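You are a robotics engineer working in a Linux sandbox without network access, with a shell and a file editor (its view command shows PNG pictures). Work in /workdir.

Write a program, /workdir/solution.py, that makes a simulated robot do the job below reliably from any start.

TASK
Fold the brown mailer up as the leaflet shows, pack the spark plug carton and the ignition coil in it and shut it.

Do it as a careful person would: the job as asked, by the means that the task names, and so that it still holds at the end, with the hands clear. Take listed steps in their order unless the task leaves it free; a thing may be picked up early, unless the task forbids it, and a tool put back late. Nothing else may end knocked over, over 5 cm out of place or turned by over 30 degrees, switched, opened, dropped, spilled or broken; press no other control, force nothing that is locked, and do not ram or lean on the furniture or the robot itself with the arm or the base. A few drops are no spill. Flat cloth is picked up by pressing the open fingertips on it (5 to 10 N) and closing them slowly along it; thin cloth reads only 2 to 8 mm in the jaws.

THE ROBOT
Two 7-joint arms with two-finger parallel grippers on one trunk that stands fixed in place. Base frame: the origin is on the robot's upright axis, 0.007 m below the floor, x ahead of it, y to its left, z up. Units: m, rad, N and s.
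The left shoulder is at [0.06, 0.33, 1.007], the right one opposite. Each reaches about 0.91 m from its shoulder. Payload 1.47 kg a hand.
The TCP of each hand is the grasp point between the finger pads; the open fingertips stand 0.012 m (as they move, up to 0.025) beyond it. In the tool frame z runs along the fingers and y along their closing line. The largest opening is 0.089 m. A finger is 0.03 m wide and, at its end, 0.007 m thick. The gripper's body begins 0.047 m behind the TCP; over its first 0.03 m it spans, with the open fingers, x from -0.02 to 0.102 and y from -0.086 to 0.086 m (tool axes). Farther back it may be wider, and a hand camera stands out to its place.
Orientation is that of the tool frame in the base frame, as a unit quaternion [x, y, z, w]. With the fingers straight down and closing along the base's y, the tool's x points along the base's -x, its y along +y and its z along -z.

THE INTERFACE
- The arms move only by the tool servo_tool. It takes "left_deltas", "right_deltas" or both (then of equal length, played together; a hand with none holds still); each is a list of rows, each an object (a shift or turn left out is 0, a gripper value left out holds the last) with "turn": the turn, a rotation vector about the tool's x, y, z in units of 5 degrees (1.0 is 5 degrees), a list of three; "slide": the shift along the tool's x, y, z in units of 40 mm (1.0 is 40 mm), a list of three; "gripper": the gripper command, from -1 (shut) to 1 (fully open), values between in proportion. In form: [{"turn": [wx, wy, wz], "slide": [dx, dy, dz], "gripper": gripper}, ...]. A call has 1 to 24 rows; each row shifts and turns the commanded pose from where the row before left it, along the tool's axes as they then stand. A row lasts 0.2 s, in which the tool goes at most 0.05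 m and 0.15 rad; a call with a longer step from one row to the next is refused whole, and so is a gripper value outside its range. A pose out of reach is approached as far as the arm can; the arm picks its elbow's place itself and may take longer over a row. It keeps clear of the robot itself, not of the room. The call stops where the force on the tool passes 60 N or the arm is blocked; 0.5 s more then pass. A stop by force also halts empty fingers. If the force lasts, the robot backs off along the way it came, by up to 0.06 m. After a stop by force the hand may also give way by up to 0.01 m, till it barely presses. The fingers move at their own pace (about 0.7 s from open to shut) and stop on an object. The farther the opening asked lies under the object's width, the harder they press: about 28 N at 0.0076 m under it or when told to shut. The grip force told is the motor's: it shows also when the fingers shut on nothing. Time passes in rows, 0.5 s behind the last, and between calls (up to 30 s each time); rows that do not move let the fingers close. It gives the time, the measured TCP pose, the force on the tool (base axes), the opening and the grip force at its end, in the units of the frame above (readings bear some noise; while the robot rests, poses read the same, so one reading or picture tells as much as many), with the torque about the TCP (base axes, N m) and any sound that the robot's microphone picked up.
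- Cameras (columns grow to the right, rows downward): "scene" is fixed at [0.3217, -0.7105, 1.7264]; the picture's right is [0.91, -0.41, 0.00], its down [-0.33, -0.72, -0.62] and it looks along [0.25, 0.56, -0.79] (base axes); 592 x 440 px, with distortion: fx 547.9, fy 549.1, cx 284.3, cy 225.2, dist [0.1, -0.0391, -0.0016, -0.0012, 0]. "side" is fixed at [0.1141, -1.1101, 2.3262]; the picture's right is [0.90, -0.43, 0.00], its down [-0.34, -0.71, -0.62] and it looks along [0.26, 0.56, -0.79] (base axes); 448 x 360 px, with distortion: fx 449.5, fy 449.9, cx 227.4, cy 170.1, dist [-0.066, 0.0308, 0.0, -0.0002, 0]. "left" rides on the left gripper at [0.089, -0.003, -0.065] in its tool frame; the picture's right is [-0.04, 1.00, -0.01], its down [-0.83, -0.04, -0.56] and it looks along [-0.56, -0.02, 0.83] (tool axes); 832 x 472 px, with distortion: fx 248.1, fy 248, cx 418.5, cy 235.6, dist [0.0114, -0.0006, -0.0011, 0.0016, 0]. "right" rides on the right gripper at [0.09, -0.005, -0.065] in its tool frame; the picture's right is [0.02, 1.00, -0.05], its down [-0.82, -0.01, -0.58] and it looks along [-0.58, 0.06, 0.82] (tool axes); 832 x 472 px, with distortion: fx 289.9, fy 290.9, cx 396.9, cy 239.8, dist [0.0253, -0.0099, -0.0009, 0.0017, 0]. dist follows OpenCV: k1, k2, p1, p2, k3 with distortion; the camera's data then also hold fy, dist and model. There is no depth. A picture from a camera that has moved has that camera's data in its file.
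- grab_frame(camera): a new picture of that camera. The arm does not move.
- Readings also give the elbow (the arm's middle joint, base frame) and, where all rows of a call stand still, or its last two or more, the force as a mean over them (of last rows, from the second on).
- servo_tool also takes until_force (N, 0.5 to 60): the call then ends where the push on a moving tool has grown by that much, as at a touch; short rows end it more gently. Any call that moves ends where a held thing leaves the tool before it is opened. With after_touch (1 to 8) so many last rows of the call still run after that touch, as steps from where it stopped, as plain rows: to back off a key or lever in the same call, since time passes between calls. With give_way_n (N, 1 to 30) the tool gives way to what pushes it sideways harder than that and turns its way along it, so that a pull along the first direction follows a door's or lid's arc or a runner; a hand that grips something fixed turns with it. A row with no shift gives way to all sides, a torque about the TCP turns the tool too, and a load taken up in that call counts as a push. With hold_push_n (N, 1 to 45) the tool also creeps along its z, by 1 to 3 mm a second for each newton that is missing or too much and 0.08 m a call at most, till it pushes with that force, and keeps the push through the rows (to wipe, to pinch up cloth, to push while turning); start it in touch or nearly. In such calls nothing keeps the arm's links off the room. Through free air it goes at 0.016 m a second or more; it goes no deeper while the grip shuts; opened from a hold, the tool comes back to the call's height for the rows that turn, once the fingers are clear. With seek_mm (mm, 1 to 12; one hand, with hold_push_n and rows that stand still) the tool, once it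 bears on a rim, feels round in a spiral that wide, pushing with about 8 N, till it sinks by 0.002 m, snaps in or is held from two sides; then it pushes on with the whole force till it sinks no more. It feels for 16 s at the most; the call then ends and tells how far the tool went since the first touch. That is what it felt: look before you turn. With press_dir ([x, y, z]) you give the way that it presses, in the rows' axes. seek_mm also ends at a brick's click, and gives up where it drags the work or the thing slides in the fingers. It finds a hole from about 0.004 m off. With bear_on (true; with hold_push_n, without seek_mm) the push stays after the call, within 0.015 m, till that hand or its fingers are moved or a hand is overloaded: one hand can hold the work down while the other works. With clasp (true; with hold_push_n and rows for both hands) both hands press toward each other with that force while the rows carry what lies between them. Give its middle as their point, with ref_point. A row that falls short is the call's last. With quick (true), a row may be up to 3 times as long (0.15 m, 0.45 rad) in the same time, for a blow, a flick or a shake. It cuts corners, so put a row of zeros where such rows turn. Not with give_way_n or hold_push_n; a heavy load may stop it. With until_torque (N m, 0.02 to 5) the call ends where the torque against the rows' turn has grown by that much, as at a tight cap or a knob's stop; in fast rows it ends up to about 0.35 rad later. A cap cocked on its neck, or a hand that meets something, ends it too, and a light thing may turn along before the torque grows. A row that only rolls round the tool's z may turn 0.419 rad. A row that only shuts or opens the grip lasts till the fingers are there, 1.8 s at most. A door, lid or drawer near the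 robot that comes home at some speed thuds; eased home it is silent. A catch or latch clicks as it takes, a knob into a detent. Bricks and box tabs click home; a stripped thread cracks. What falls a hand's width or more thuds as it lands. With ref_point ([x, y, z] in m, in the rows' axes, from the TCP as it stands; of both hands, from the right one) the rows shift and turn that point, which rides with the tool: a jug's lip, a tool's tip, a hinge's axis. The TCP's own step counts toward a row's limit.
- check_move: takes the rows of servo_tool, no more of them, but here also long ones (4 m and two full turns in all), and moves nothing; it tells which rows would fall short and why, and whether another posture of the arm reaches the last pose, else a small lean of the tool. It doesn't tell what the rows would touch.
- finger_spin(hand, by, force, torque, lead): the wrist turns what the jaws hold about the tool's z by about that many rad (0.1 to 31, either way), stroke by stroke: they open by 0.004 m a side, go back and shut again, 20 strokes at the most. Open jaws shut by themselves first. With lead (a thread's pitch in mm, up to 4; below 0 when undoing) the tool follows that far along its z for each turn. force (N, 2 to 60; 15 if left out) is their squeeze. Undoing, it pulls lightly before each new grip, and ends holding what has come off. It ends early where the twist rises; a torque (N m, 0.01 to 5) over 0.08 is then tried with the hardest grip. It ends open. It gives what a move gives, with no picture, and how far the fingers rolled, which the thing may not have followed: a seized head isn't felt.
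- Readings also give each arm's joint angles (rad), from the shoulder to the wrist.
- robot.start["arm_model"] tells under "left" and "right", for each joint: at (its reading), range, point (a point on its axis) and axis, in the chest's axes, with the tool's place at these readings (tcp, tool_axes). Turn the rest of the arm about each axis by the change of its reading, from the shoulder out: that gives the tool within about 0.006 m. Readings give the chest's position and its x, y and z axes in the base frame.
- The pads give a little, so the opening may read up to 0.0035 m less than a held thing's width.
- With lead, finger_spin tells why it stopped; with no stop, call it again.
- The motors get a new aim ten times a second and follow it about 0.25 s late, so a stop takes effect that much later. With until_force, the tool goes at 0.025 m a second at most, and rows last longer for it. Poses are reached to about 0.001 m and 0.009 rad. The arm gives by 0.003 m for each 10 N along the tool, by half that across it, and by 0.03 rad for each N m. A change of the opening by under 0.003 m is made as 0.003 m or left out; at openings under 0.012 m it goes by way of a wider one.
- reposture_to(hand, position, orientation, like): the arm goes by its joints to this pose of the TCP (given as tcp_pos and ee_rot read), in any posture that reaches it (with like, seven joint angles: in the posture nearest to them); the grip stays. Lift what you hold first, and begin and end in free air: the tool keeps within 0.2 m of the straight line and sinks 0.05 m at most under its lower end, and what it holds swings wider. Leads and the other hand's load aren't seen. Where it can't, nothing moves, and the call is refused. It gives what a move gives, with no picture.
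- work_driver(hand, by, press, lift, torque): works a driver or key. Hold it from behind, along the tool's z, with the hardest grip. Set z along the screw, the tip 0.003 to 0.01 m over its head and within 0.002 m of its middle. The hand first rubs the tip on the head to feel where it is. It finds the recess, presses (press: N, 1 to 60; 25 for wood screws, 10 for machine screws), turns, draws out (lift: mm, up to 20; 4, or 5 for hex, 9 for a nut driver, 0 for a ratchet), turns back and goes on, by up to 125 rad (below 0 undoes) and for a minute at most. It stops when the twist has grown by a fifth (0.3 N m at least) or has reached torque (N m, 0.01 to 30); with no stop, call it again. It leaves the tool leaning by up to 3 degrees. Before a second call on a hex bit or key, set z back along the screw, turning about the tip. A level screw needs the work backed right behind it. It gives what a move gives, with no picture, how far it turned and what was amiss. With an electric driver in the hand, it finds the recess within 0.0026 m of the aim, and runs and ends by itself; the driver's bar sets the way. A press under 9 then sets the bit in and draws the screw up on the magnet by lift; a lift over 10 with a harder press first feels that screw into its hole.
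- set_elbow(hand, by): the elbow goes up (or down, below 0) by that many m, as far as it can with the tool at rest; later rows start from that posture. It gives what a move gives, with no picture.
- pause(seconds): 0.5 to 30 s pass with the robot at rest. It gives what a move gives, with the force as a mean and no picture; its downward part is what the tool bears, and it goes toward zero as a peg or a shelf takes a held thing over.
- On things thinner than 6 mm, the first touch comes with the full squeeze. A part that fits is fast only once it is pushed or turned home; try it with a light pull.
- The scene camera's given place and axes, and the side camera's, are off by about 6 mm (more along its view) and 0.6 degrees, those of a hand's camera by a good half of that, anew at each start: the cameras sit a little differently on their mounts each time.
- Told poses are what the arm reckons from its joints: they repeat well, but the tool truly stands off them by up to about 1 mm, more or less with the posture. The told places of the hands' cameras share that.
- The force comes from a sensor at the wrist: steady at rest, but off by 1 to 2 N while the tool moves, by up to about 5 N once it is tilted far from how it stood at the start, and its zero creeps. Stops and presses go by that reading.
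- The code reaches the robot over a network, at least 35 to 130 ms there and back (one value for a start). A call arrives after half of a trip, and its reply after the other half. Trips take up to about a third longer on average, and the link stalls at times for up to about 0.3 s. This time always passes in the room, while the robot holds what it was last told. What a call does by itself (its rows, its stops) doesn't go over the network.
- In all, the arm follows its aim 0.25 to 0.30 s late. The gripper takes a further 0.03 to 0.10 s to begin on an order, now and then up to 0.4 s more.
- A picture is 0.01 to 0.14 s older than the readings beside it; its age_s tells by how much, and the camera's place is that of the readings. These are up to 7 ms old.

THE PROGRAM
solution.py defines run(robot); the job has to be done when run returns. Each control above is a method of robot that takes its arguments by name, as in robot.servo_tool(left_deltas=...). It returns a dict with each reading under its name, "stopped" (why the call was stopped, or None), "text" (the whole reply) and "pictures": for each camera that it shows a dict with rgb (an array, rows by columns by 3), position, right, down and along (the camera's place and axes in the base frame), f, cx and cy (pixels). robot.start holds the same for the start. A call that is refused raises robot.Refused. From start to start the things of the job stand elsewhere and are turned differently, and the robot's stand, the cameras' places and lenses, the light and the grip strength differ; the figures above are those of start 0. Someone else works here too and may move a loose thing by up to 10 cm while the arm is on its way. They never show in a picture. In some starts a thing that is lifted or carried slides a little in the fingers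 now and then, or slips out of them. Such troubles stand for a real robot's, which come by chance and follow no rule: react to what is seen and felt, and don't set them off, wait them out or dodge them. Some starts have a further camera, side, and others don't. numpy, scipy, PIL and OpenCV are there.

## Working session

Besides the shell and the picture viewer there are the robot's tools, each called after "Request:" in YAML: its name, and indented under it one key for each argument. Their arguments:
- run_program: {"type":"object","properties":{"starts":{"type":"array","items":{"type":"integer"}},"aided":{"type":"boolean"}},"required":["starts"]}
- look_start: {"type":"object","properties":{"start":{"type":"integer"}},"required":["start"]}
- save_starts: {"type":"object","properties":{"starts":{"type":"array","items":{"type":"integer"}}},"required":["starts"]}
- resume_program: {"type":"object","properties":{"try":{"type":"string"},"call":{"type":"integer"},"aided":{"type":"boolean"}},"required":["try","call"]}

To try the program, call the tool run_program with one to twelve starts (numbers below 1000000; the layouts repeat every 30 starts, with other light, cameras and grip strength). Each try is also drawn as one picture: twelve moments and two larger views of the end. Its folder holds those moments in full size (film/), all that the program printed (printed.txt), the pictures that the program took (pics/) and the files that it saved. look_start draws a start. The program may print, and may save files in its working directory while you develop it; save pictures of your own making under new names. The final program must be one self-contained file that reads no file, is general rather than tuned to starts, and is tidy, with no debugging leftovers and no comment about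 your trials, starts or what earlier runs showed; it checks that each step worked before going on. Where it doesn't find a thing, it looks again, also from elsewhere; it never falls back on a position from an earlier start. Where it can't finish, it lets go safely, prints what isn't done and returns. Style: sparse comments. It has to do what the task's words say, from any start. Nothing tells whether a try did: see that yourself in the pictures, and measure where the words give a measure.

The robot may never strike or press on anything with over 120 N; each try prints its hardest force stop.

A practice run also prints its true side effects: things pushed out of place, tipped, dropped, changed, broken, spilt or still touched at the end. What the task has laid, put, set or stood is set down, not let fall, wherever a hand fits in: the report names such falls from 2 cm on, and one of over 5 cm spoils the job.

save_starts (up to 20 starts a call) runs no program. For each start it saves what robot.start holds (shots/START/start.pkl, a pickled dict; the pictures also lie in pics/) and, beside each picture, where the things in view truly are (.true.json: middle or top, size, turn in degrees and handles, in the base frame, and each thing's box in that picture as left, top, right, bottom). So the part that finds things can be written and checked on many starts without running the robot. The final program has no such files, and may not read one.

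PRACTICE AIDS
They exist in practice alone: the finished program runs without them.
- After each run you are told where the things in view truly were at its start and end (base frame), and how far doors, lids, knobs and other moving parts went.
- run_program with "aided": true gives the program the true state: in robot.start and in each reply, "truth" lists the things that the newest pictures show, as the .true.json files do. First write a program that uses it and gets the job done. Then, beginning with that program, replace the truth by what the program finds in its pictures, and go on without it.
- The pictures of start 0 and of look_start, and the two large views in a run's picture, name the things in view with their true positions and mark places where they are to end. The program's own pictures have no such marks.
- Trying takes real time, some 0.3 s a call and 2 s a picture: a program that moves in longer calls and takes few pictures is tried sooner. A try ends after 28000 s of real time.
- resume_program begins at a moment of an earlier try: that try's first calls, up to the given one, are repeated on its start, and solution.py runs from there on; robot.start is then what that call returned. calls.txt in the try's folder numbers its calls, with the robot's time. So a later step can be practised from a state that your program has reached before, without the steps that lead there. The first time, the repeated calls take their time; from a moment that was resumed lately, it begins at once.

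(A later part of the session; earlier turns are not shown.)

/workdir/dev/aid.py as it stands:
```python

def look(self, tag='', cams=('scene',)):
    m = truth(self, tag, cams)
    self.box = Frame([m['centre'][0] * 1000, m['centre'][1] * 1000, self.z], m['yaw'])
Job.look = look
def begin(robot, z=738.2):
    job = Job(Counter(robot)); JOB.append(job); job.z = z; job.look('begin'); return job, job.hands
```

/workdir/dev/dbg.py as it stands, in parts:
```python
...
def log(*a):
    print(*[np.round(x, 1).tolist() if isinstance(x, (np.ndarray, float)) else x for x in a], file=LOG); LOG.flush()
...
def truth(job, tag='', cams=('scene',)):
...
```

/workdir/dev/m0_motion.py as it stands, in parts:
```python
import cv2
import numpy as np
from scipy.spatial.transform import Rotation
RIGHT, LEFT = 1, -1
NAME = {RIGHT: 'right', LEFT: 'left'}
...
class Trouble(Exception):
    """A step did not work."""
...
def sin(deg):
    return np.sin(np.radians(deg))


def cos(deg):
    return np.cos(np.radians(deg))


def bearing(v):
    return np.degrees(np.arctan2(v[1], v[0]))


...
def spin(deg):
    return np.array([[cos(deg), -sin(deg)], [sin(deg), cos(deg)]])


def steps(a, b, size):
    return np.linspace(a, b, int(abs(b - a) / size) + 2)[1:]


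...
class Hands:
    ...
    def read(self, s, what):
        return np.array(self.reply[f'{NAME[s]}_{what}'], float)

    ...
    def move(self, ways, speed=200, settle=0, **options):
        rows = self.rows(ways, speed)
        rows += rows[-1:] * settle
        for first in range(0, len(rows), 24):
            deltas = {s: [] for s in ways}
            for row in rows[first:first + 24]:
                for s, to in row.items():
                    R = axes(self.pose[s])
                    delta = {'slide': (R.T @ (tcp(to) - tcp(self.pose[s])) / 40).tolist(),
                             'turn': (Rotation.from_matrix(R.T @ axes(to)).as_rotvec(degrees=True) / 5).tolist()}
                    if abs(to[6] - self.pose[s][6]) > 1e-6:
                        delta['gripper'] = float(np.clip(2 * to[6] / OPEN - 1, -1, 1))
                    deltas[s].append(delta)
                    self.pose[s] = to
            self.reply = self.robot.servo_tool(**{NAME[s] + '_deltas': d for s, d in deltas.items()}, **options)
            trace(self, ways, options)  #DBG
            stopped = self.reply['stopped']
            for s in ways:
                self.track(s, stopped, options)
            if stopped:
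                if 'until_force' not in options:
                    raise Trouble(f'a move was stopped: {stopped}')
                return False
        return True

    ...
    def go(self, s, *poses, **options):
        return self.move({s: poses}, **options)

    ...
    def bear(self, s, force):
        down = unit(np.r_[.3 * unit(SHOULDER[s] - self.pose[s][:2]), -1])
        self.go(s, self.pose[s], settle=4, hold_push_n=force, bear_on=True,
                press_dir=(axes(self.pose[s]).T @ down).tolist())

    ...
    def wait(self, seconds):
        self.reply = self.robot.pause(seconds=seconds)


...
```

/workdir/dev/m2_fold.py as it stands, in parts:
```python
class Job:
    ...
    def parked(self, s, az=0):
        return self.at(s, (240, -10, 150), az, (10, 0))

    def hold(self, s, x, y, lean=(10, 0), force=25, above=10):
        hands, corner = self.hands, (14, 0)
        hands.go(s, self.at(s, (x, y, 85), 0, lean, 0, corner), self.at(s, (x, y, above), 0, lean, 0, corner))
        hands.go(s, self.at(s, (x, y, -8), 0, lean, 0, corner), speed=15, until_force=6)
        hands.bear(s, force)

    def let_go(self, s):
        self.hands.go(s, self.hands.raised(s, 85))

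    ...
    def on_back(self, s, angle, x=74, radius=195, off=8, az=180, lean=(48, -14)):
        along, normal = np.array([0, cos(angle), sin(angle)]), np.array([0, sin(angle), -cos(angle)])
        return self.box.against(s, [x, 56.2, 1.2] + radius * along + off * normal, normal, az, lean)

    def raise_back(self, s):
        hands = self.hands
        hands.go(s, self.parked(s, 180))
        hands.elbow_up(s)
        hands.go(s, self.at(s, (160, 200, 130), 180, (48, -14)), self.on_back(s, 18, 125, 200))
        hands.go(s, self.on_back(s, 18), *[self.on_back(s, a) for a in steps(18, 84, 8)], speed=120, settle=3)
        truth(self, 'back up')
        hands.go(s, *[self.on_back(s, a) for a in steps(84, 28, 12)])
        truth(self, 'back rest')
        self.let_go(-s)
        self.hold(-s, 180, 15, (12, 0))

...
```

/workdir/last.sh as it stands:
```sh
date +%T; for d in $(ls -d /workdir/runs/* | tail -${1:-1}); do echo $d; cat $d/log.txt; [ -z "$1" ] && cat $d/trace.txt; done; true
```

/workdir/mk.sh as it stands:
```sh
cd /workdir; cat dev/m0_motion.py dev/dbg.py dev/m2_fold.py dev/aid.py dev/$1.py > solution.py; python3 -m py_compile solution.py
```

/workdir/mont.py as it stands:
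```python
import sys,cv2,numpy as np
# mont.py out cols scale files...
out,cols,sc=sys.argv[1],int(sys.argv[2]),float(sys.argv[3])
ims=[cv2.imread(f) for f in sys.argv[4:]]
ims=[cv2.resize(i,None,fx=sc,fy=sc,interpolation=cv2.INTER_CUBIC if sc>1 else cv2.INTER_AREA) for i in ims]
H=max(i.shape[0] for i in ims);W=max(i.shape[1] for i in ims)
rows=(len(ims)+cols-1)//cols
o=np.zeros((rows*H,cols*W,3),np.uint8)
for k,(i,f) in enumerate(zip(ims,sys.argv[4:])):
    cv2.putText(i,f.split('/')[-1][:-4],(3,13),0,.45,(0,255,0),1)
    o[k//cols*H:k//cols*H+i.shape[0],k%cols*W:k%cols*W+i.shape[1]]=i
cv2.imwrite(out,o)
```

Request:
resume_program:
  try: "018_start7"
  call: 32
  aided: true

```text
start 7: the program ran to its end; ended at 120 s after 27 calls; force stops 0; side effects: rt box left inner is still touched; picture: runs/019_start7/film.png
truly, at the start (base frame, m): brown mailer middle [0.593, -0.028, 0.739], turned -100.0 degrees; spark plug carton middle [0.674, -0.309, 0.752], turned 40.0 degrees; brown mailer inside top [0.597, -0.029, 0.741], turned -100.0 degrees; ignition coil middle [0.748, 0.234, 0.75], turned 121.0 degrees; brown mailer left front ear middle [0.531, 0.095, 0.739], turned to -0.0 degrees (shut 90.0, open 0.0); brown mailer right front ear middle [0.494, -0.124, 0.739], turned to -0.0 degrees (shut 90.0, open 0.0); brown mailer front wall middle [0.511, -0.014, 0.739], turned to -0.0 degrees (shut 90.0, open 0.0); brown mailer right inner wall middle [0.564, -0.202, 0.739], turned to 0.0 degrees (shut 90.0, open 0.0); brown mailer right wall top middle [0.569, -0.173, 0.739], turned to 0.0 degrees (shut 90.0, open 0.0); brown mailer right outer wall middle [0.574, -0.144, 0.739], turned to -0.0 degrees (shut 90.0, open 0.0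); brown mailer left outer wall middle [0.613, 0.087, 0.739], turned to -0.0 degrees (shut 90.0, open 0.0); brown mailer left wall top middle [0.618, 0.117, 0.739], turned to 0.0 degrees (shut 90.0, open 0.0); brown mailer left inner wall middle [0.623, 0.146, 0.739], turned to 0.0 degrees (shut 90.0, open 0.0); brown mailer right back ear middle [0.656, -0.152, 0.739], turned to 0.0 degrees (shut 90.0, open 0.0)
truly, at the end (base frame, m): brown mailer middle [0.548, -0.02, 0.739], turned -88.0 degrees; spark plug carton middle [0.674, -0.309, 0.752], turned 40.0 degrees; brown mailer inside top [0.552, -0.02, 0.741], turned -88.0 degrees; ignition coil middle [0.748, 0.234, 0.75], turned 121.0 degrees; brown mailer left inner wall middle [0.543, 0.156, 0.739], turned to 0.3 degrees (shut 90.0, open 0.0); brown mailer left wall top middle [0.544, 0.127, 0.739], turned to -0.3 degrees (shut 90.0, open 0.0); brown mailer left outer wall middle [0.545, 0.097, 0.739], turned to -0.0 degrees (shut 90.0, open 0.0); brown mailer left back ear middle [0.609, 0.091, 0.766], turned to -23.5 degrees (shut 90.0, open 0.0); brown mailer left front ear middle [0.481, 0.088, 0.765], turned to -12.7 degrees (shut 90.0, open 0.0); brown mailer left lid wing middle [0.593, 0.081, 0.85], turned to 0.1 degrees (shut 90.0, open 0.0); brown mailer back wall middle [0.602, -0.019, 0.767], turned to 93.2 degrees (shut 90.0, open 0.0); brown mailer right lid wing middle [0.599, -0.119, 0.85], turned to 0.0 degrees (shut 90.0, open 0.0); brown mailer front wall middle [0.489, -0.022, 0.766], turned to 84.5 degrees (shut 90.0, open 0.0); brown mailer right inner wall middle [0.552, -0.197, 0.74], turned to 0.6 degrees (shut 90.0, open 0.0); brown mailer lid middle [0.596, -0.019, 0.849], turned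 to 1.7 degrees (shut 90.0, open 0.0); brown mailer right front ear middle [0.487, -0.133, 0.765], turned to -12.7 degrees (shut 90.0, open 0.0)
truly, parts that move: brown mailer left front ear turns from 90 (shut) to 0 (open) degrees: -0 at the start, -27.5 to -0 on the way, -12.7 at the end; brown mailer right front ear turns from 90 (shut) to 0 (open) degrees: -0 at the start, -27.5 to -0 on the way, -12.7 at the end; brown mailer front wall turns from 90 (shut) to 0 (open) degrees: -0 at the start, -0.2 to 147.2 on the way, 84.5 at the end; brown mailer right inner wall turns from 90 (shut) to 0 (open) degrees: 0 at the start, 0 to 0.6 on the way, 0.6 at the end; brown mailer right wall top turns from 90 (shut) to 0 (open) degrees: 0 at the start, 0 to 0.6 on the way, 0.6 at the end; brown mailer right outer wall turns from 90 (shut) to 0 (open) degrees: -0 at the start, -0 to 0.7 on the way, 0 at the end; brown mailer left outer wall turns from 90 (shut) to 0 (open) degrees: -0 at the start, -0 to 1.5 on the way, -0 at the end; brown mailer left wall top turns from 90 (shut) to 0 (open) degrees: 0 at the start, -0.3 to 0.1 on the way, -0.3 at the end
```

```bash
cd /workdir && sh last.sh
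```

```text
06:22:22
/workdir/runs/019_start7
begin call 1 t 71.3 [0.533, -0.025, 0.739] -92.0 0 bw=20 fw=87 lbe=1 lfe=-13 rfe=-13
  ! 76.1 ['right hand out of reach, approached as far as the arm can: row 1']
back up call 6 t 83.9 [0.533, -0.025, 0.739] -92.0 0 bw=74 fw=87 l=10 lbe=1 lfe=-13 tf=2
back rest call 8 t 86.5 [0.533, -0.025, 0.739] -92.0 0 bw=31 fw=87 l=1 lbe=1 lfe=-13 tf=1
held call 13 t 93.2 [0.532, -0.024, 0.739] -92.0 0 bw=31 fw=87 l=1 lbe=1 lfe=-13 tf=1
b120 call 15 t 97.1 [0.532, -0.024, 0.743] -92.0 2 bw=111 l=8 lfe=-13 low=2 rfe=-13 tf=1
b135 call 17 t 101.4 [0.548, -0.02, 0.739] -88.0 0 bw=141 fw=87 l=11 lbe=-5 lfe=-13 rbe=-5
back over call 20 t 113.3 [0.548, -0.02, 0.739] -88.0 0 bw=155 fw=85 l=-1 lbe=-49 lfe=-13 rbe=-49
back rest call 23 t 118.2 [0.548, -0.02, 0.739] -88.0 0 bw=93 fw=84 l=2 lbe=-24 lfe=-13 rbe=-24 riw=1
end call 27 t 119.7 [0.548, -0.02, 0.739] -88.0 0 bw=93 fw=84 l=2 lbe=-24 lfe=-13 rfe=-13 riw=1
74.6 r tip 239.9 -8.4 150.1 | err -0.1 1.6 0.1 0 -0 0 | F 0.1 0.2 -0.1 | w 0.0 | q -1.4 0.7 1.6 2.2 -0.6 1.1 -1.0 | el -0.51 
76.1 r tip 239.7 -8.5 150.2 | err -0.3 1.5 0.2 0 0 0 | F -0.0 0.1 0.1 | w 0.0 | q -1.4 0.2 1.5 2.2 -0.0 0.9 -1.4 | el -0.38 
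78.5 r tip 124.3 254.2 43.9 | err -0.7 1.8 -0.9 -0 0 0 | F 1.0 0.2 0.1 | w 0.0 | q -0.6 1.3 1.0 1.3 -0.1 0.7 -1.7 | el -0.45 
83.9 r tip 72.8 93.7 193.3 | err -1.2 1.2 -0.2 -0 0 0 | F 1.1 0.8 0.1 | w 0.0 | q -1.0 0.8 1.4 2.1 0.0 0.4 -1.5 | el -0.49 
86.5 r tip 72.9 239.0 75.4 | err -1.1 1.5 -0.2 -0 0 0 | F 0.8 0.0 -0.2 | w 0.0 | q -0.5 1.2 1.0 1.4 -0.1 0.6 -1.6 | el -0.43 
88.0 l tip -35.0 6.9 71.2 | err -3.2 -5.1 -18.7 0 1 -0 | F 0.3 -0.1 -0.3 | w 0.0 | q 0.6 0.4 -0.1 1.9 0.4 0.7 1.8 | el 0.24 
90.0 l tip -166.5 16.0 13.4 | err -0.2 1.0 0.5 -0 -0 -0 | F -0.1 -0.2 0.2 | w 0.0 | q 0.4 0.5 -0.1 2.0 0.4 0.6 1.5 | el 0.26 
91.6 l tip -166.5 15.5 5.1 | err -0.2 0.5 10.2 -0 -0 -0 | F -0.1 0.1 0.2 | w 0.0 | q 0.4 0.5 -0.1 2.0 0.5 0.6 1.5 | el 0.26 STOP
93.2 l tip -166.3 15.8 4.2 | err 0.2 0.2 -0.8 -0 -1 -0 | F -0.7 -7.5 28.9 | w 0.0 | q 0.4 0.5 -0.1 2.1 0.4 0.6 1.5 | el 0.26 
97.1 r tip 71.5 -23.7 179.1 | err -2.5 2.2 0.1 -0 0 0 | F 1.5 0.7 0.3 | w 0.0 | q -1.4 0.8 1.7 2.5 0.0 0.2 -1.4 | el -0.51 
101.4 r tip 40.3 33.3 43.1 | err 0.3 1.6 2.8 -0 -0 -0 | F 0.4 0.4 5.4 | w 0.0 | q 0.1 0.6 0.5 1.7 -0.3 1.0 0.7 | el -0.29 
102.7 r tip 38.6 35.2 34.1 | err -1.4 2.4 13.1 -0 -0 -0 | F 3.1 -4.8 21.9 | w 0.0 | q 0.1 0.7 0.5 1.7 -0.3 0.9 0.7 | el -0.29 
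116.4 r tip 60.7 134.2 50.5 | err 0.7 -0.8 0.5 0 0 -0 | F 0.3 0.3 0.2 | w 0.0 | q -0.1 0.8 0.5 1.5 -0.2 0.8 0.4 | el -0.33 
118.2 r tip 221.0 133.7 110.5 | err 1.0 -1.3 0.5 0 -0 -0 | F 0.5 0.2 0.0 | w 0.0 | q -0.4 0.6 0.6 1.6 -0.1 1.0 0.1 | el -0.39 
119.7 r tip 241.3 -11.9 149.8 | err 1.3 -1.9 -0.2 -0 -0 0 | F 1.0 0.3 -0.2 | w 0.0 | q -0.6 0.0 0.7 2.2 0.2 0.9 -0.0 | el -0.33 
```

View /workdir/runs/019_start7/film.png

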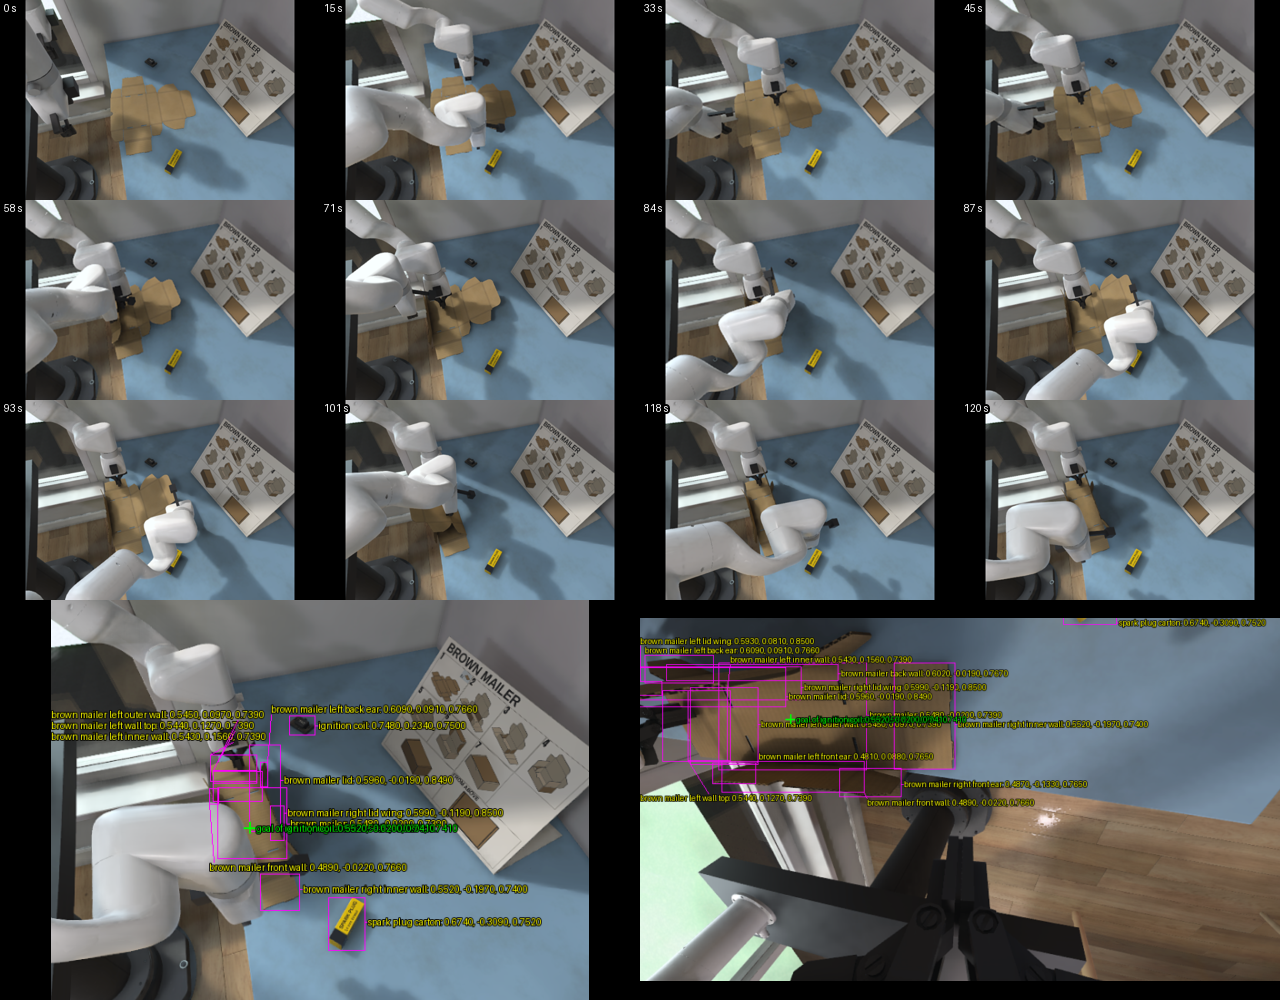

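```bash
cd /workdir && tail -3 runs/019_start7/calls.txt && python3 - <<'E'
p='dev/m2_fold.py';t=open(p).read()
a=t.index('    def hold(');b=t.index('    def let_go')
t=t[:a]+'''    def hold(self, s, x, y, lean=(10, 0), force=25, above=10, gap=0):
        hands = self.hands
        at = lambda z: self.at(s, (x, y, z), 0, lean, gap, (14, 0))
        hands.go(s, at(85), at(above))
        hands.go(s, at(-8), speed=15, until_force=6)
        hands.bear(s, force)

    def hold_flap(self, s):
        self.hold(s, 185, -4, (12, 0), gap=64)

'''+t[b:]
t=t.replace("self.hold(-s, 180, 15, (12, 0))","self.hold_flap(-s)")
t+='''
    def on_ear(self, s, end, angle, off=0, z=37):
        radius = np.interp(angle, (90, 140), (31, 38))
        off += 2 + 6.5 * abs(cos(angle))
        x = 86.7 + radius * cos(angle) + off * sin(angle)
        y = end * (56.2 - radius * sin(angle) + off * cos(angle))
        swing = np.interp(angle, (40, 130), (0, 22 if end > 0 else 0))
        lean = np.interp(angle, (40, 130), (56, 50))
        return self.at(s, (x, y, z), 180 - swing, (lean * cos(swing), -lean * sin(swing)), 0, (15, 0))

    def fold_ear(self, s, end, top=150):
        hands = self.hands
        at = lambda x, y, z: self.at(s, (x, end * y, z), 180, (56, 0), 0, (15, 0))
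        hands.go(s, at(170, 0, 90), at(170, 105, 70), at(118, 105, 37), at(118, 64, 37))
        hands.go(s, *[self.on_ear(s, end, a) for a in steps(0, top, 12)], speed=60)
        hands.wait(4)
        truth(self, 'ear over')
        hands.go(s, self.on_ear(s, end, 125, z=42), self.on_ear(s, end, 110, z=80), at(120, 0, 90), speed=100)
        truth(self, 'ear rest', ('scene', NAME[s]))
'''
open(p,'w').write(t)
E
cat > dev/x_ears.py <<'E'
def run(robot):
    job, h = begin(robot)
    job.let_go(LEFT)
    for s in (RIGHT, LEFT):
        h.move({s: [job.parked(s, 180)], -s: [job.parked(-s)]})
        job.hold_flap(-s); job.look('held')
        job.fold_ear(s, 1); job.fold_ear(s, -1)
        job.let_go(-s); h.go(s, job.parked(s, 180))
    h.move({s: [job.parked(s)] for s in NAME})
    job.look('end', ('left', 'right', 'scene'))
E
sh mk.sh x_ears
```

```text
57 119.8 s grab_frame
58 119.9 s grab_frame
59 120.0 s grab_frame
```

Request:
resume_program:
  try: "019_start7"
  call: 56
  aided: true

```text
start 7: the program crashed; ended at 157 s after 22 calls; force stops 0; side effects: none; picture: runs/020_start7/film.png
truly, at the start (base frame, m): brown mailer middle [0.593, -0.028, 0.739], turned -100.0 degrees; spark plug carton middle [0.674, -0.309, 0.752], turned 40.0 degrees; brown mailer inside top [0.597, -0.029, 0.741], turned -100.0 degrees; ignition coil middle [0.748, 0.234, 0.75], turned 121.0 degrees; brown mailer left front ear middle [0.531, 0.095, 0.739], turned to -0.0 degrees (shut 90.0, open 0.0); brown mailer right front ear middle [0.494, -0.124, 0.739], turned to -0.0 degrees (shut 90.0, open 0.0); brown mailer front wall middle [0.511, -0.014, 0.739], turned to -0.0 degrees (shut 90.0, open 0.0); brown mailer right inner wall middle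 [0.564, -0.202, 0.739], turned to 0.0 degrees (shut 90.0, open 0.0); brown mailer right wall top middle [0.569, -0.173, 0.739], turned to 0.0 degrees (shut 90.0, open 0.0); brown mailer right outer wall middle [0.574, -0.144, 0.739], turned to -0.0 degrees (shut 90.0, open 0.0); brown mailer left outer wall middle [0.613, 0.087, 0.739], turned to -0.0 degrees (shut 90.0, open 0.0); brown mailer left wall top middle [0.618, 0.117, 0.739], turned to 0.0 degrees (shut 90.0, open 0.0); brown mailer left inner wall middle [0.623, 0.146, 0.739], turned to 0.0 degrees (shut 90.0, open 0.0); brown mailer right back ear middle [0.656, -0.152, 0.739], turned to 0.0 degrees (shut 90.0, open 0.0)
truly, at the end (base frame, m): brown mailer middle [0.547, -0.02, 0.739], turned -88.0 degrees; spark plug carton middle [0.674, -0.309, 0.752], turned 40.0 degrees; brown mailer inside top [0.551, -0.02, 0.741], turned -88.0 degrees; ignition coil middle [0.748, 0.234, 0.75], turned 121.0 degrees; brown mailer left inner wall middle [0.541, 0.156, 0.739], turned to 0.2 degrees (shut 90.0, open 0.0); brown mailer left wall top middle [0.542, 0.126, 0.739], turned to -0.2 degrees (shut 90.0, open 0.0); brown mailer left outer wall middle [0.543, 0.096, 0.739], turned to -0.0 degrees (shut 90.0, open 0.0); brown mailer right lid wing middle [0.622, -0.118, 0.849], turned to 0.0 degrees (shut 90.0, open 0.0); brown mailer right wall top middle [0.553, -0.167, 0.74], turned to 1.2 degrees (shut 90.0, open 0.0); brown mailer right back ear middle [0.587, -0.11, 0.769], turned to 80.6 degrees (shut 90.0, open 0.0); brown mailer right front ear middle [0.513, -0.112, 0.769], turned to 81.8 degrees (shut 90.0, open 0.0); brown mailer left front ear middle [0.477, 0.088, 0.764], turned to -12.7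 degrees (shut 90.0, open 0.0); brown mailer right inner wall middle [0.554, -0.197, 0.741], turned to 1.2 degrees (shut 90.0, open 0.0); brown mailer right outer wall middle [0.552, -0.137, 0.739], turned to 0.0 degrees (shut 90.0, open 0.0); brown mailer left back ear middle [0.613, 0.091, 0.763], turned to -23.5 degrees (shut 90.0, open 0.0); brown mailer left lid wing middle [0.615, 0.082, 0.849], turned to 0.1 degrees (shut 90.0, open 0.0)
truly, parts that move: brown mailer left front ear turns from 90 (shut) to 0 (open) degrees: -0 at the start, -12.7 to -0 on the way, -12.7 at the end; brown mailer right front ear turns from 90 (shut) to 0 (open) degrees: -0 at the start, -12.7 to 143.1 on the way, 81.8 at the end; brown mailer front wall turns from 90 (shut) to 0 (open) degrees: -0 at the start, -0 to 87.4 on the way, 82.5 at the end; brown mailer right inner wall turns from 90 (shut) to 0 (open) degrees: 0 at the start, 0 to 1.3 on the way, 1.2 at the end; brown mailer right wall top turns from 90 (shut) to 0 (open) degrees: 0 at the start, 0 to 1.3 on the way, 1.2 at the end; brown mailer right outer wall turns from 90 (shut) to 0 (open) degrees: -0 at the start, -0 to 0.1 on the way, 0 at the end; brown mailer left outer wall turns from 90 (shut) to 0 (open) degrees: -0 at the start, -0 to 1.5 on the way, -0 at the end; brown mailer left wall top turns from 90 (shut) to 0 (open) degrees: 0 at the start, -0.3 to 0.1 on the way, -0.2 at the end
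Traceback (most recent call last):
  File "solution.py", line 375, in run
    job.let_go(-s); h.go(s, job.parked(s, 180))
    ~~~~~~~~~~^^^^
  File "solution.py", line 272, in let_go
    self.hands.go(s, self.hands.raised(s, 85))
    ~~~~~~~~~~~~~^^^^^^^^^^^^^^^^^^^^^^^^^^^^^
  File "solution.py", line 169, in go
    return self.move({s: poses}, **options)
           ~~~~~~~~~^^^^^^^^^^^^^^^^^^^^^^^
  File "solution.py", line 146, in move
    raise Trouble(f'a move was stopped: {stopped}')
<run_path>.Trouble: a move was stopped: stopped in row 2 (left hand): the held thing left the tool; the commanded pose is now the measured one
```

```bash
cd /workdir && sh last.sh
```

```text
06:28:28
/workdir/runs/020_start7
begin call 1 t 119.7 [0.548, -0.02, 0.739] -88.0 0 bw=93 fw=84 l=2 lbe=-24 lfe=-13 rfe=-13 riw=1
held call 7 t 129.6 [0.546, -0.021, 0.739] -88.0 0 bw=93 fw=84 l=2 lbe=-24 lfe=-13 riw=1 rwt=1
ear over call 11 t 141.7 [0.546, -0.021, 0.739] -88.0 0 bw=83 lbe=-24 lfe=-13 rbe=140 rfe=-13 riw=1 rwt=1
ear rest call 14 t 143.8 [0.546, -0.021, 0.739] -88.0 0 lbe=-24 lfe=-13 rbe=81 rfe=-13 riw=1 rwt=1
ear over call 18 t 154.2 [0.547, -0.021, 0.739] -88.0 0 fw=82 lbe=-24 lfe=-13 rbe=81 rfe=142 riw=1 rwt=1
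ear rest call 21 t 156.1 [0.547, -0.021, 0.739] -88.0 0 lbe=-24 lfe=-13 rbe=81 rfe=82 riw=1 rwt=1
  ! 157.2 ['stopped in row 2 (left hand): the held thing left the tool; the commanded pose is now the measured one']
121.0 l tip -163.0 8.4 71.1 | err 1.2 -7.7 -18.1 0 1 0 | F 0.8 -0.5 -0.4 | w 0.0 | q 0.4 0.3 -0.2 2.1 0.4 0.7 1.6 | el 0.28 
124.3 r tip 238.7 -8.5 150.2 | err -1.3 1.5 0.2 0 0 -0 | F 0.4 0.2 0.1 | w 0.0 | q -0.6 0.2 0.7 2.1 0.1 1.0 -1.6 | el -0.35 
124.3 l tip -240.1 -9.7 149.9 | err -0.1 0.3 -0.1 -0 0 0 | F 0.1 -0.5 0.1 | w 0.0 | q 0.4 0.1 -0.2 2.1 0.2 0.9 1.6 | el 0.31 
126.1 l tip -171.4 -3.1 13.3 | err -0.1 0.9 0.4 -0 -0 0 | F 0.2 -0.2 0.2 | w 63.9 | q 0.4 0.4 -0.1 2.1 0.5 0.6 1.5 | el 0.27 
127.9 l tip -170.8 -3.3 5.1 | err 0.5 0.7 10.2 -0 0 0 | F 0.2 -0.2 1.1 | w 63.9 | q 0.4 0.4 -0.1 2.1 0.5 0.6 1.5 | el 0.27 STOP
129.6 l tip -170.6 -3.3 4.4 | err 0.2 0.1 -0.7 0 -0 -0 | F -0.3 -4.7 27.5 | w 67.7 | q 0.4 0.4 -0.1 2.1 0.5 0.5 1.5 | el 0.27 
133.8 r tip 125.3 64.0 24.7 | err -1.1 -0.0 0.1 0 0 -0 | F 0.5 0.4 -0.1 | w 0.0 | q -0.6 0.9 0.7 1.8 0.6 0.8 -2.1 | el -0.45 
137.1 r tip 65.6 26.4 26.1 | err -1.0 -0.6 0.6 -0 1 -0 | F 1.1 -0.2 -0.1 | w 0.0 | q -0.7 0.8 1.0 2.2 1.0 0.1 -2.2 | el -0.44 
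143.8 r tip 127.2 0.4 78.7 | err -1.2 0.4 1.2 -0 0 -0 | F 0.4 0.1 -0.2 | w 0.0 | q -0.8 0.7 0.9 2.1 0.6 0.8 -2.1 | el -0.46 
146.4 r tip 125.4 -63.8 24.7 | err -1.0 0.2 0.1 -0 0 -0 | F 1.0 0.1 -0.4 | w 0.0 | q -0.9 0.7 0.9 2.3 0.7 0.7 -2.3 | el -0.47 
149.6 r tip 66.2 -30.3 26.4 | err -1.0 0.3 0.9 0 0 -0 | F 1.4 0.5 0.0 | w 0.0 | q -0.7 0.7 0.9 2.2 0.7 0.5 -2.2 | el -0.43 
156.1 r tip 128.3 0.7 78.6 | err -0.1 0.7 1.0 0 0 0 | F 0.5 0.2 -0.5 | w 0.0 | q -0.8 0.7 0.9 2.1 0.7 0.8 -2.2 | el -0.46 
157.2 l tip -174.3 -7.0 28.8 | err -2.8 -6.5 -52.3 0 0 0 | F 0.2 -0.3 -0.4 | w 62.7 | q 0.4 0.4 -0.1 2.2 0.4 0.6 1.5 | el 0.27 STOP
```

```bash
cd /workdir
python3 - <<'E'
p='dev/m0_motion.py';t=open(p).read()
t=t.replace("import cv2\n","import re\n\nimport cv2\n",1)
t=t.replace('''        for first in range(0, len(rows), 24):
            deltas = {s: [] for s in ways}
            for row in rows[first:first + 24]:''','''        while rows:
            deltas = {s: [] for s in ways}
            for row in rows[:24]:''')
t=t.replace('''            if stopped:
                if 'until_force' not in options:
                    raise Trouble(f'a move was stopped: {stopped}')
                return False
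''','''            if not stopped:
                rows = rows[24:]
            elif 'left the tool' in stopped:
                row = re.search(r'row (\\d+)', stopped)
                rows = rows[int(row[1]) - 1 if row else min(len(rows), 24) - 1:]
            elif 'until_force' in options:
                return False
            else:
                raise Trouble(f'a move was stopped: {stopped}')
''')
open(p,'w').write(t)
p='dev/m2_fold.py';t=open(p).read()
t+='''
    def pinch_front(self, s):
        at = lambda z, gap: self.at(s, (45, -56.2, z), 0, (8, 0), gap)
        self.hands.go(s, at(90, 44), at(28, 44), at(28, 0), settle=3)
        log('pinch', self.hands.read(s, 'width') * 1000)

    def rolled(self, s, angle, pivot):
        x, z = np.array([pivot, 0]) + spin(-angle) @ [45 - pivot, 28]
        return self.at(s, (x, -56.2, z), 0, (8 + angle, 0))

    def under_side(self, s, angle):
        lean = np.interp(angle, (30, 90), (50, 25))
        off = np.interp(angle, (20, 60), (9, 4))
        return self.at(s, (89.5 + 102 * cos(angle) + off * sin(angle), -15, 1.2 + 102 * sin(angle) - off * cos(angle)),
                       180, (lean, 0), 0, (15, 0))

    def raise_side(self, s, pivot):
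        hands = self.hands
        roll = bearing([pivot + 204, 50])
        beside = lambda z: self.at(s, (225, -15, z), 180, (50, 0), 0, (15, 0))
        hands.move({-s: [self.rolled(-s, roll, pivot)], s: [beside(90), beside(28)]}, settle=2)
        truth(self, 'tipped', ('scene', NAME[s]))
        hands.go(s, self.under_side(s, 20))
        hands.go(-s, self.rolled(-s, 0, pivot), speed=60)
        hands.go(s, *[self.under_side(s, a) for a in steps(20, 100, 10)], speed=100, settle=3)
        truth(self, 'side up', ('scene', NAME[s]))
        hands.go(s, *[self.under_side(s, a) for a in steps(100, 40, 15)], beside(80))
        truth(self, 'side rest', ('scene', NAME[s]))

    def roll_side(self, s):
        hands = self.hands
        at = lambda x, z, gap=48: self.at(s, (x, -6, z), 270, (0, -4), gap)
        hands.go(s, at(240, 110), at(220, 60))
        self.look('before roll')
        hands.go(s, at(180, 62), at(150, 72), at(120, 78), at(98, 73), at(78, 64), speed=60)
        truth(self, 'over', ('scene', NAME[s]))
        hands.go(s, at(73, 50), at(71, 34, 44), speed=40)
        truth(self, 'down', ('scene', NAME[s]))
        hands.go(s, at(75, 27, 36), at(79, 24, 27), at(83, 22, 18), speed=20, settle=2)
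        truth(self, 'near', ('scene', NAME[s]))
        hands.go(s, at(86.5, 22, 0), speed=20, settle=5)
        truth(self, 'squeezed', ('scene', NAME[s]))
        hands.go(s, at(86.5, 22, 36), at(86.5, 90, 36))
        truth(self, 'rolled', ('scene', NAME[s]))
'''
open(p,'w').write(t)
E
cat > dev/x_side.py <<'E'
def run(robot):
    job, h = begin(robot)
    job.let_go(LEFT); h.go(RIGHT, job.parked(RIGHT, 180))
    s = LEFT
    h.move({s: [job.parked(s, 180)], -s: [job.parked(-s)]})
    job.hold_flap(-s); job.look('held')
    job.fold_ear(s, 1); job.fold_ear(s, -1)
    h.go(s, job.at(s, (200, 0, 150), 180, (48, -14)), job.at(s, (200, 130, 170), 180, (48, -14)), job.on_back(s, 70), job.on_back(s, 85))
    h.go(s, job.on_back(s, 100), speed=50, settle=3); truth(job, 'nudged')
    h.go(s, job.on_back(s, 80), job.at(s, (220, 110, 170), 180, (48, -14)), job.parked(s, 180)); truth(job, 'nudge rest', ('scene', 'left'))
    job.let_go(-s); job.look('free')
    job.pinch_front(-s); job.look('pinched')
    job.raise_side(s, 204)
    job.roll_side(s)
E
sh mk.sh x_side; tail -1 runs/020_start7/calls.txt
```

```text
78 157.2 s servo_tool
```

Request:
resume_program:
  try: "020_start7"
  call: 78
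  aided: true

```text
start 7: the program ran to its end; ended at 245 s after 62 calls; force stops 0; side effects: rt box front is still touched; picture: runs/021_start7/film.png
truly, at the start (base frame, m): brown mailer middle [0.593, -0.028, 0.739], turned -100.0 degrees; spark plug carton middle [0.674, -0.309, 0.752], turned 40.0 degrees; brown mailer inside top [0.597, -0.029, 0.741], turned -100.0 degrees; ignition coil middle [0.748, 0.234, 0.75], turned 121.0 degrees; brown mailer left front ear middle [0.531, 0.095, 0.739], turned to -0.0 degrees (shut 90.0, open 0.0); brown mailer right front ear middle [0.494, -0.124, 0.739], turned to -0.0 degrees (shut 90.0, open 0.0); brown mailer front wall middle [0.511, -0.014, 0.739], turned to -0.0 degrees (shut 90.0, open 0.0); brown mailer right inner wall middle [0.564, -0.202, 0.739], turned to 0.0 degrees (shut 90.0, open 0.0); brown mailer right wall top middle [0.569, -0.173, 0.739], turned to 0.0 degrees (shut 90.0, open 0.0); brown mailer right outer wall middle [0.574, -0.144, 0.739], turned to -0.0 degrees (shut 90.0, open 0.0); brown mailer left outer wall middle [0.613, 0.087, 0.739], turned to -0.0 degrees (shut 90.0, open 0.0); brown mailer left wall top middle [0.618, 0.117, 0.739], turned to 0.0 degrees (shut 90.0, open 0.0); brown mailer left inner wall middle [0.623, 0.146, 0.739], turned to 0.0 degrees (shut 90.0, open 0.0); brown mailer right back ear middle [0.656, -0.152, 0.739], turned to 0.0 degrees (shut 90.0, open 0.0)
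truly, at the end (base frame, m): brown mailer middle [0.547, -0.022, 0.739], turned -88.0 degrees; spark plug carton middle [0.674, -0.309, 0.752], turned 40.0 degrees; brown mailer inside top [0.551, -0.022, 0.741], turned -88.0 degrees; ignition coil middle [0.748, 0.234, 0.75], turned 121.0 degrees; brown mailer left inner wall middle [0.544, 0.08, 0.803], turned to 44.5 degrees (shut 90.0, open 0.0); brown mailer front wall middle [0.491, -0.024, 0.766], turned to 90.0 degrees (shut 90.0, open 0.0); brown mailer right front ear middle [0.519, -0.113, 0.765], turned to 81.7 degrees (shut 90.0, open 0.0); brown mailer left lid wing middle [0.609, 0.08, 0.85], turned to 0.1 degrees (shut 90.0, open 0.0); brown mailer left wall top middle [0.543, 0.102, 0.784], turned to 49.2 degrees (shut 90.0, open 0.0); brown mailer left front ear middle [0.513, 0.065, 0.765], turned to 87.0 degrees (shut 90.0, open 0.0); brown mailer left back ear middle [0.579, 0.069, 0.767], turned to 82.5 degrees (shut 90.0, open 0.0); brown mailer left outer wall middle [0.544, 0.085, 0.761], turned to 50.2 degrees (shut 90.0, open 0.0); brown mailer right outer wall middle [0.551, -0.139, 0.74], turned to 0.6 degrees (shut 90.0, open 0.0); brown mailer right back ear middle [0.585, -0.111, 0.767], turned to 80.4 degrees (shut 90.0, open 0.0); brown mailer lid middle [0.612, -0.02, 0.849], turned to 1.9 degrees (shut 90.0, open 0.0); brown mailer right wall top middle [0.552, -0.169, 0.74], turned to 1.2 degrees (shut 90.0, open 0.0)
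truly, parts that move: brown mailer left front ear turns from 90 (shut) to 0 (open) degrees: -0 at the start, -12.7 to 141.6 on the way, 87 at the end; brown mailer right front ear turns from 90 (shut) to 0 (open) degrees: -0 at the start, -12.7 to 143.1 on the way, 81.7 at the end; brown mailer front wall turns from 90 (shut) to 0 (open) degrees: -0 at the start, -0 to 90.2 on the way, 90 at the end; brown mailer right inner wall turns from 90 (shut) to 0 (open) degrees: 0 at the start, 0 to 1.3 on the way, 1.2 at the end; brown mailer right wall top turns from 90 (shut) to 0 (open) degrees: 0 at the start, -0.2 to 1.5 on the way, 1.2 at the end; brown mailer right outer wall turns from 90 (shut) to 0 (open) degrees: -0 at the start, -0 to 3.8 on the way, 0.6 at the end; brown mailer left outer wall turns from 90 (shut) to 0 (open) degrees: -0 at the start, -0 to 90.5 on the way, 50.2 at the end; brown mailer left wall top turns from 90 (shut) to 0 (open) degrees: 0 at the start, -0.3 to 94.8 on the way, 49.2 at the end
```

```bash
cd /workdir && sh last.sh
```

```text
06:34:04
/workdir/runs/021_start7
begin call 1 t 157.2 [0.547, -0.02, 0.739] -88.0 0 lbe=-24 lfe=-13 rbe=81 rfe=82 riw=1 rwt=1
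held call 9 t 173.9 [0.547, -0.021, 0.739] -88.0 0 bw=81 fw=79 l=2 lfe=-13 rbe=81 rfe=82
ear over call 13 t 187.0 [0.547, -0.021, 0.739] -88.0 0 bw=83 l=2 lbe=139 lfe=-13 rbe=81 rfe=82
ear rest call 16 t 190.0 [0.547, -0.021, 0.739] -88.0 0 l=2 lbe=80 lfe=-13 rbe=81 rfe=82
ear over call 20 t 201.2 [0.547, -0.021, 0.739] -88.0 0 fw=82 lbe=80 lfe=141 rbe=81 rfe=82
ear rest call 23 t 203.1 [0.547, -0.021, 0.739] -88.0 0 lbe=80 lfe=81 rbe=81 rfe=82
nudged call 26 t 208.9 [0.547, -0.021, 0.739] -88.0 0 bw=92 fw=80 l=8 lbe=80 rbe=81 rfe=82 tf=1
nudge rest call 29 t 212.1 [0.547, -0.021, 0.739] -88.0 0 bw=92 fw=80 l=3 lfe=81 rbe=81 rfe=82
  ! 213.4 ['stopped in row 2 (right hand): the held thing left the tool; the commanded pose is now the measured one']
free call 32 t 214.6 [0.547, -0.021, 0.739] -88.0 0 bw=92 fw=80 l=3 rbe=81 rfe=82 tf=1
pinch 2.4
pinched call 34 t 218.5 [0.547, -0.021, 0.739] -88.0 0 bw=89 fw=90 l=2 lbe=80 lfe=81 rbe=80 rfe=82
tipped call 37 t 221.2 [0.547, -0.022, 0.759] -88.0 9 bw=89 fw=84 l=2 lfe=81 rbe=80 rfe=82 row=4 rwt=2
side up call 42 t 226.3 [0.547, -0.022, 0.739] -88.0 0 fw=90 l=2 lbe=90 lfe=90 liw=8 low=90 lwt=9 rbe=80 rfe=82 row=1 rwt=1
side rest call 45 t 228.5 [0.547, -0.021, 0.739] -88.0 0 bw=84 fw=90 l=2 lfe=86 liw=1 lwt=1 rbe=80 rfe=82 riw=1 row=1 rwt=1
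before roll call 47 t 232.7 [0.547, -0.021, 0.739] -88.0 0 bw=83 fw=90 l=2 lfe=86 liw=1 low=43 lwt=1 rbe=80 rfe=82 row=1 rwt=1
over call 50 t 236.2 [0.548, -0.023, 0.739] -88.0 0 bw=82 fw=90 l=2 lbe=90 lfe=90 liw=12 low=90 lwt=60 rbe=80 rfe=82 row=1
down call 53 t 238.1 [0.547, -0.022, 0.739] -88.0 0 bw=83 fw=90 l=2 lbe=90 lfe=90 liw=39 low=90 lwt=82 rbe=80 rfe=82 row=1
near call 56 t 240.7 [0.547, -0.022, 0.739] -88.0 0 bw=85 fw=90 l=2 lbe=90 lfe=90 liw=67 low=90 lwt=95 rbe=80 rfe=82 row=1
squeezed call 59 t 242.8 [0.547, -0.022, 0.739] -88.0 0 bw=85 fw=90 lbe=89 lfe=90 liw=87 low=89 lwt=82 rbe=80 rfe=82 row=1 rwt=1
rolled call 62 t 244.8 [0.547, -0.022, 0.739] -88.0 0 fw=90 l=2 lbe=82 lfe=87 liw=44 low=50 lwt=49 rbe=80 rfe=82 row=1 rwt=1
158.6 l tip -173.3 -8.2 114.1 | err -0.0 0.0 0.3 0 -0 -0 | F 0.4 -0.1 -0.2 | w 62.7 | q 0.4 0.2 -0.2 2.1 0.3 0.8 1.7 | el 0.29 
161.4 r tip 239.5 -10.7 150.3 | err -0.5 -0.7 0.3 -0 -0 -0 | F 0.5 0.2 -0.5 | w 0.0 | q -0.6 0.2 0.7 2.1 0.1 0.9 -1.6 | el -0.35 
167.3 l tip -237.6 -9.8 148.7 | err -0.3 0.1 0.2 -0 -0 -0 | F 0.5 -0.1 0.0 | w 2.4 | q 0.2 0.1 -0.0 2.1 0.2 0.9 -1.4 | el 0.32 
167.3 r tip 239.8 -11.0 150.5 | err -0.2 -1.0 0.5 0 0 0 | F 0.4 0.5 -0.3 | w 0.0 | q -0.3 0.1 0.4 2.1 0.1 1.0 1.4 | el -0.34 
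168.7 l tip -240.5 -9.6 149.8 | err -0.5 0.4 -0.2 -0 -0 -0 | F 0.1 -0.1 -0.1 | w 0.0 | q 0.2 0.1 -0.0 2.1 0.2 0.9 -1.5 | el 0.32 
168.7 r tip 239.7 -10.9 150.5 | err -0.3 -0.9 0.5 0 -0 0 | F 0.4 0.4 -0.2 | w 0.0 | q -0.3 0.1 0.4 2.1 0.1 0.9 1.5 | el -0.34 
170.5 r tip 170.5 -4.7 12.6 | err -0.8 -0.7 -0.4 0 0 0 | F 0.3 0.1 -0.2 | w 63.9 | q -0.2 0.5 0.4 2.1 0.0 0.6 1.7 | el -0.35 
172.3 r tip 170.2 -4.8 5.7 | err -1.1 -0.8 10.8 0 0 0 | F 0.5 -0.1 0.8 | w 63.9 | q -0.2 0.5 0.4 2.1 0.0 0.5 1.7 | el -0.35 STOP
173.9 r tip 170.4 -4.9 4.7 | err 0.1 -0.1 -1.0 0 -0 0 | F -1.3 -4.4 27.7 | w 66.8 | q -0.2 0.5 0.4 2.1 0.0 0.5 1.7 | el -0.35 
178.4 l tip -126.0 63.8 25.6 | err 0.4 -0.2 1.0 -0 0 0 | F 0.3 0.2 -0.6 | w 0.0 | q -0.0 0.7 0.1 1.8 1.2 1.0 -2.4 | el 0.33 
182.4 l tip -67.3 27.1 26.2 | err -0.8 0.1 0.7 0 -0 0 | F -0.0 -0.5 -0.3 | w 0.0 | q 0.1 0.5 0.2 2.1 1.8 0.5 -2.5 | el 0.29 
190.0 l tip -127.3 -0.3 77.1 | err 1.1 -0.3 -0.5 -0 0 0 | F 0.5 -0.1 -0.7 | w 0.0 | q -0.0 0.4 0.1 2.1 1.2 1.0 -2.4 | el 0.33 
193.4 l tip -126.7 -63.7 25.7 | err -0.3 0.3 1.1 -0 -0 -0 | F 0.9 -0.7 -1.0 | w 0.0 | q -0.0 0.4 0.2 2.3 1.4 0.9 -2.6 | el 0.33 
196.6 l tip -67.6 -30.8 26.2 | err -0.3 -0.2 0.7 -0 -0 0 | F -0.1 -0.6 -0.4 | w 0.0 | q 0.1 0.5 0.2 2.2 1.4 0.7 -2.4 | el 0.30 
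203.1 l tip -127.8 0.0 78.5 | err 0.6 0.0 1.0 -0 0 0 | F 0.7 0.2 -1.3 | w 0.0 | q -0.0 0.4 0.1 2.1 1.2 1.0 -2.4 | el 0.33 
206.5 l tip -73.8 89.2 194.2 | err 0.2 0.2 0.1 -0 0 -0 | F 0.8 0.1 -1.2 | w 0.0 | q 0.1 0.3 0.2 1.9 1.1 0.7 -2.1 | el 0.31 
208.9 l tip -73.5 37.0 196.2 | err 0.5 0.2 0.4 -0 0 -0 | F 0.2 0.4 -0.6 | w 0.0 | q 0.1 0.2 0.2 2.1 1.2 0.7 -2.2 | el 0.31 
212.1 l tip -240.3 -9.7 150.4 | err -0.3 0.3 0.4 0 -0 -0 | F 0.5 -0.5 0.0 | w 0.0 | q 0.2 0.1 -0.0 2.1 0.2 0.9 -1.5 | el 0.32 
213.4 r tip 171.4 -9.6 30.6 | err 1.8 -5.3 -50.8 -0 0 -0 | F 0.6 0.6 -0.1 | w 62.7 | q -0.2 0.4 0.5 2.2 0.1 0.6 1.7 | el -0.34 STOP
214.6 r tip 169.9 -4.2 81.6 | err 0.3 -0.0 0.2 -0 -0 0 | F 0.5 0.4 -0.3 | w 62.7 | q -0.2 0.3 0.5 2.1 0.1 0.7 1.7 | el -0.34 
218.5 r tip 44.7 -56.2 28.9 | err -0.3 -0.0 0.9 -0 0 0 | F 0.6 0.5 1.4 | w 2.4 | q 0.1 0.4 0.5 2.2 -0.1 0.6 2.1 | el -0.30 
221.2 r tip 49.2 -56.2 47.9 | err -0.4 0.0 0.8 -0 -0 -0 | F 0.4 0.4 -0.3 | w 2.4 | q -0.1 0.3 0.6 2.2 0.1 0.5 1.9 | el -0.32 
221.2 l tip -234.5 -13.4 17.1 | err 0.1 1.6 0.6 -0 -0 -0 | F 0.4 -0.4 -0.5 | w 0.0 | q -0.1 0.5 -0.0 2.1 1.1 1.0 -2.5 | el 0.35 
222.3 l tip -198.4 -14.0 16.7 | err -0.3 1.0 0.5 -0 -0 -0 | F 0.4 0.1 -0.9 | w 0.0 | q -0.1 0.5 0.0 2.2 1.2 0.9 -2.5 | el 0.34 
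223.3 r tip 45.3 -55.8 29.2 | err 0.3 0.4 1.2 0 0 -0 | F 0.6 0.1 2.0 | w 2.4 | q 0.0 0.4 0.5 2.2 -0.1 0.6 2.1 | el -0.30 
226.3 l tip -89.1 -14.1 97.1 | err 0.3 0.9 1.1 -0 -0 -0 | F -0.7 0.0 0.4 | w 0.0 | q 0.3 0.3 0.1 2.1 0.6 0.7 -1.6 | el 0.29 
228.5 l tip -234.6 -14.3 69.4 | err 0.1 0.7 0.9 -0 0 0 | F 0.1 -0.0 -0.4 | w 0.0 | q -0.1 0.4 0.0 2.2 1.1 1.1 -2.4 | el 0.35 
232.7 l tip -219.1 -4.3 60.8 | err 0.9 1.7 0.8 -0 -0 0 | F 0.3 -0.5 0.1 | w 48.5 | q 0.2 0.2 0.1 2.2 -0.1 0.6 -2.8 | el 0.30 
236.2 l tip -77.4 -4.9 65.6 | err 0.6 1.1 1.6 -0 -0 -0 | F -1.4 -0.7 1.5 | w 48.8 | q 0.4 0.4 0.1 2.0 -0.1 0.7 -2.5 | el 0.26 
238.1 l tip -70.5 -5.0 36.6 | err 0.5 1.0 2.6 0 0 0 | F -1.4 -0.4 3.9 | w 45.6 | q 0.4 0.5 0.1 1.9 -0.1 0.7 -2.5 | el 0.25 
240.7 l tip -81.7 -4.8 23.8 | err 1.3 1.2 1.8 -0 -0 -0 | F -0.7 -0.9 3.9 | w 18.0 | q 0.4 0.5 0.1 2.0 -0.2 0.6 -2.5 | el 0.25 
242.8 l tip -84.6 -4.9 23.9 | err 1.9 1.1 1.9 -0 -0 1 | F 0.6 0.1 3.9 | w 14.5 | q 0.4 0.5 0.1 2.0 -0.1 0.6 -2.5 | el 0.25 
244.8 l tip -85.8 -5.9 90.0 | err 0.7 0.1 0.0 -0 -0 -0 | F -0.1 -0.2 -0.3 | w 36.4 | q 0.4 0.3 0.1 2.0 -0.1 0.8 -2.5 | el 0.27 
```

```bash
cd /workdir && ls runs/021_start7/pics/*.png | tail -14 | xargs -n1 basename | tr '\n' ' '; cd runs/021_start7/pics; python3 /workdir/mont.py /workdir/pics/a.png 2 1 128_left.png 131_left.png 134_left.png 137_left.png 140_left.png 139_scene.png
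```

```text
148_left.png 150_scene.png 151_left.png 153_scene.png 155_scene.png 156_left.png 158_scene.png 159_left.png 161_scene.png 162_left.png 164_scene.png 165_left.png 167_scene.png 168_left.png [ WARN:0@0.008] global loadsave.cpp:275 findDecoder imread_('128_left.png'): can't open/read file: check file path/integrity
[ WARN:0@0.008] global loadsave.cpp:275 findDecoder imread_('131_left.png'): can't open/read file: check file path/integrity
[ WARN:0@0.008] global loadsave.cpp:275 findDecoder imread_('134_left.png'): can't open/read file: check file path/integrity
[ WARN:0@0.008] global loadsave.cpp:275 findDecoder imread_('137_left.png'): can't open/read file: check file path/integrity
[ WARN:0@0.008] global loadsave.cpp:275 findDecoder imread_('140_left.png'): can't open/read file: check file path/integrity
[ WARN:0@0.008] global loadsave.cpp:275 findDecoder imread_('139_scene.png'): can't open/read file: check file path/integrity
Traceback (most recent call last):
  File "/workdir/mont.py", line 5, in <module>
    ims=[cv2.resize(i,None,fx=sc,fy=sc,interpolation=cv2.INTER_CUBIC if sc>1 else cv2.INTER_AREA) for i in ims]
         ~~~~~~~~~~^^^^^^^^^^^^^^^^^^^^^^^^^^^^^^^^^^^^^^^^^^^^^^^^^^^^^^^^^^^^^^^^^^^^^^^^^^^^^^
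cv2.error: OpenCV(4.12.0) /io/opencv/modules/imgproc/src/resize.cpp:4208: error: (-215:Assertion failed) !ssize.empty() in function 'resize'
```

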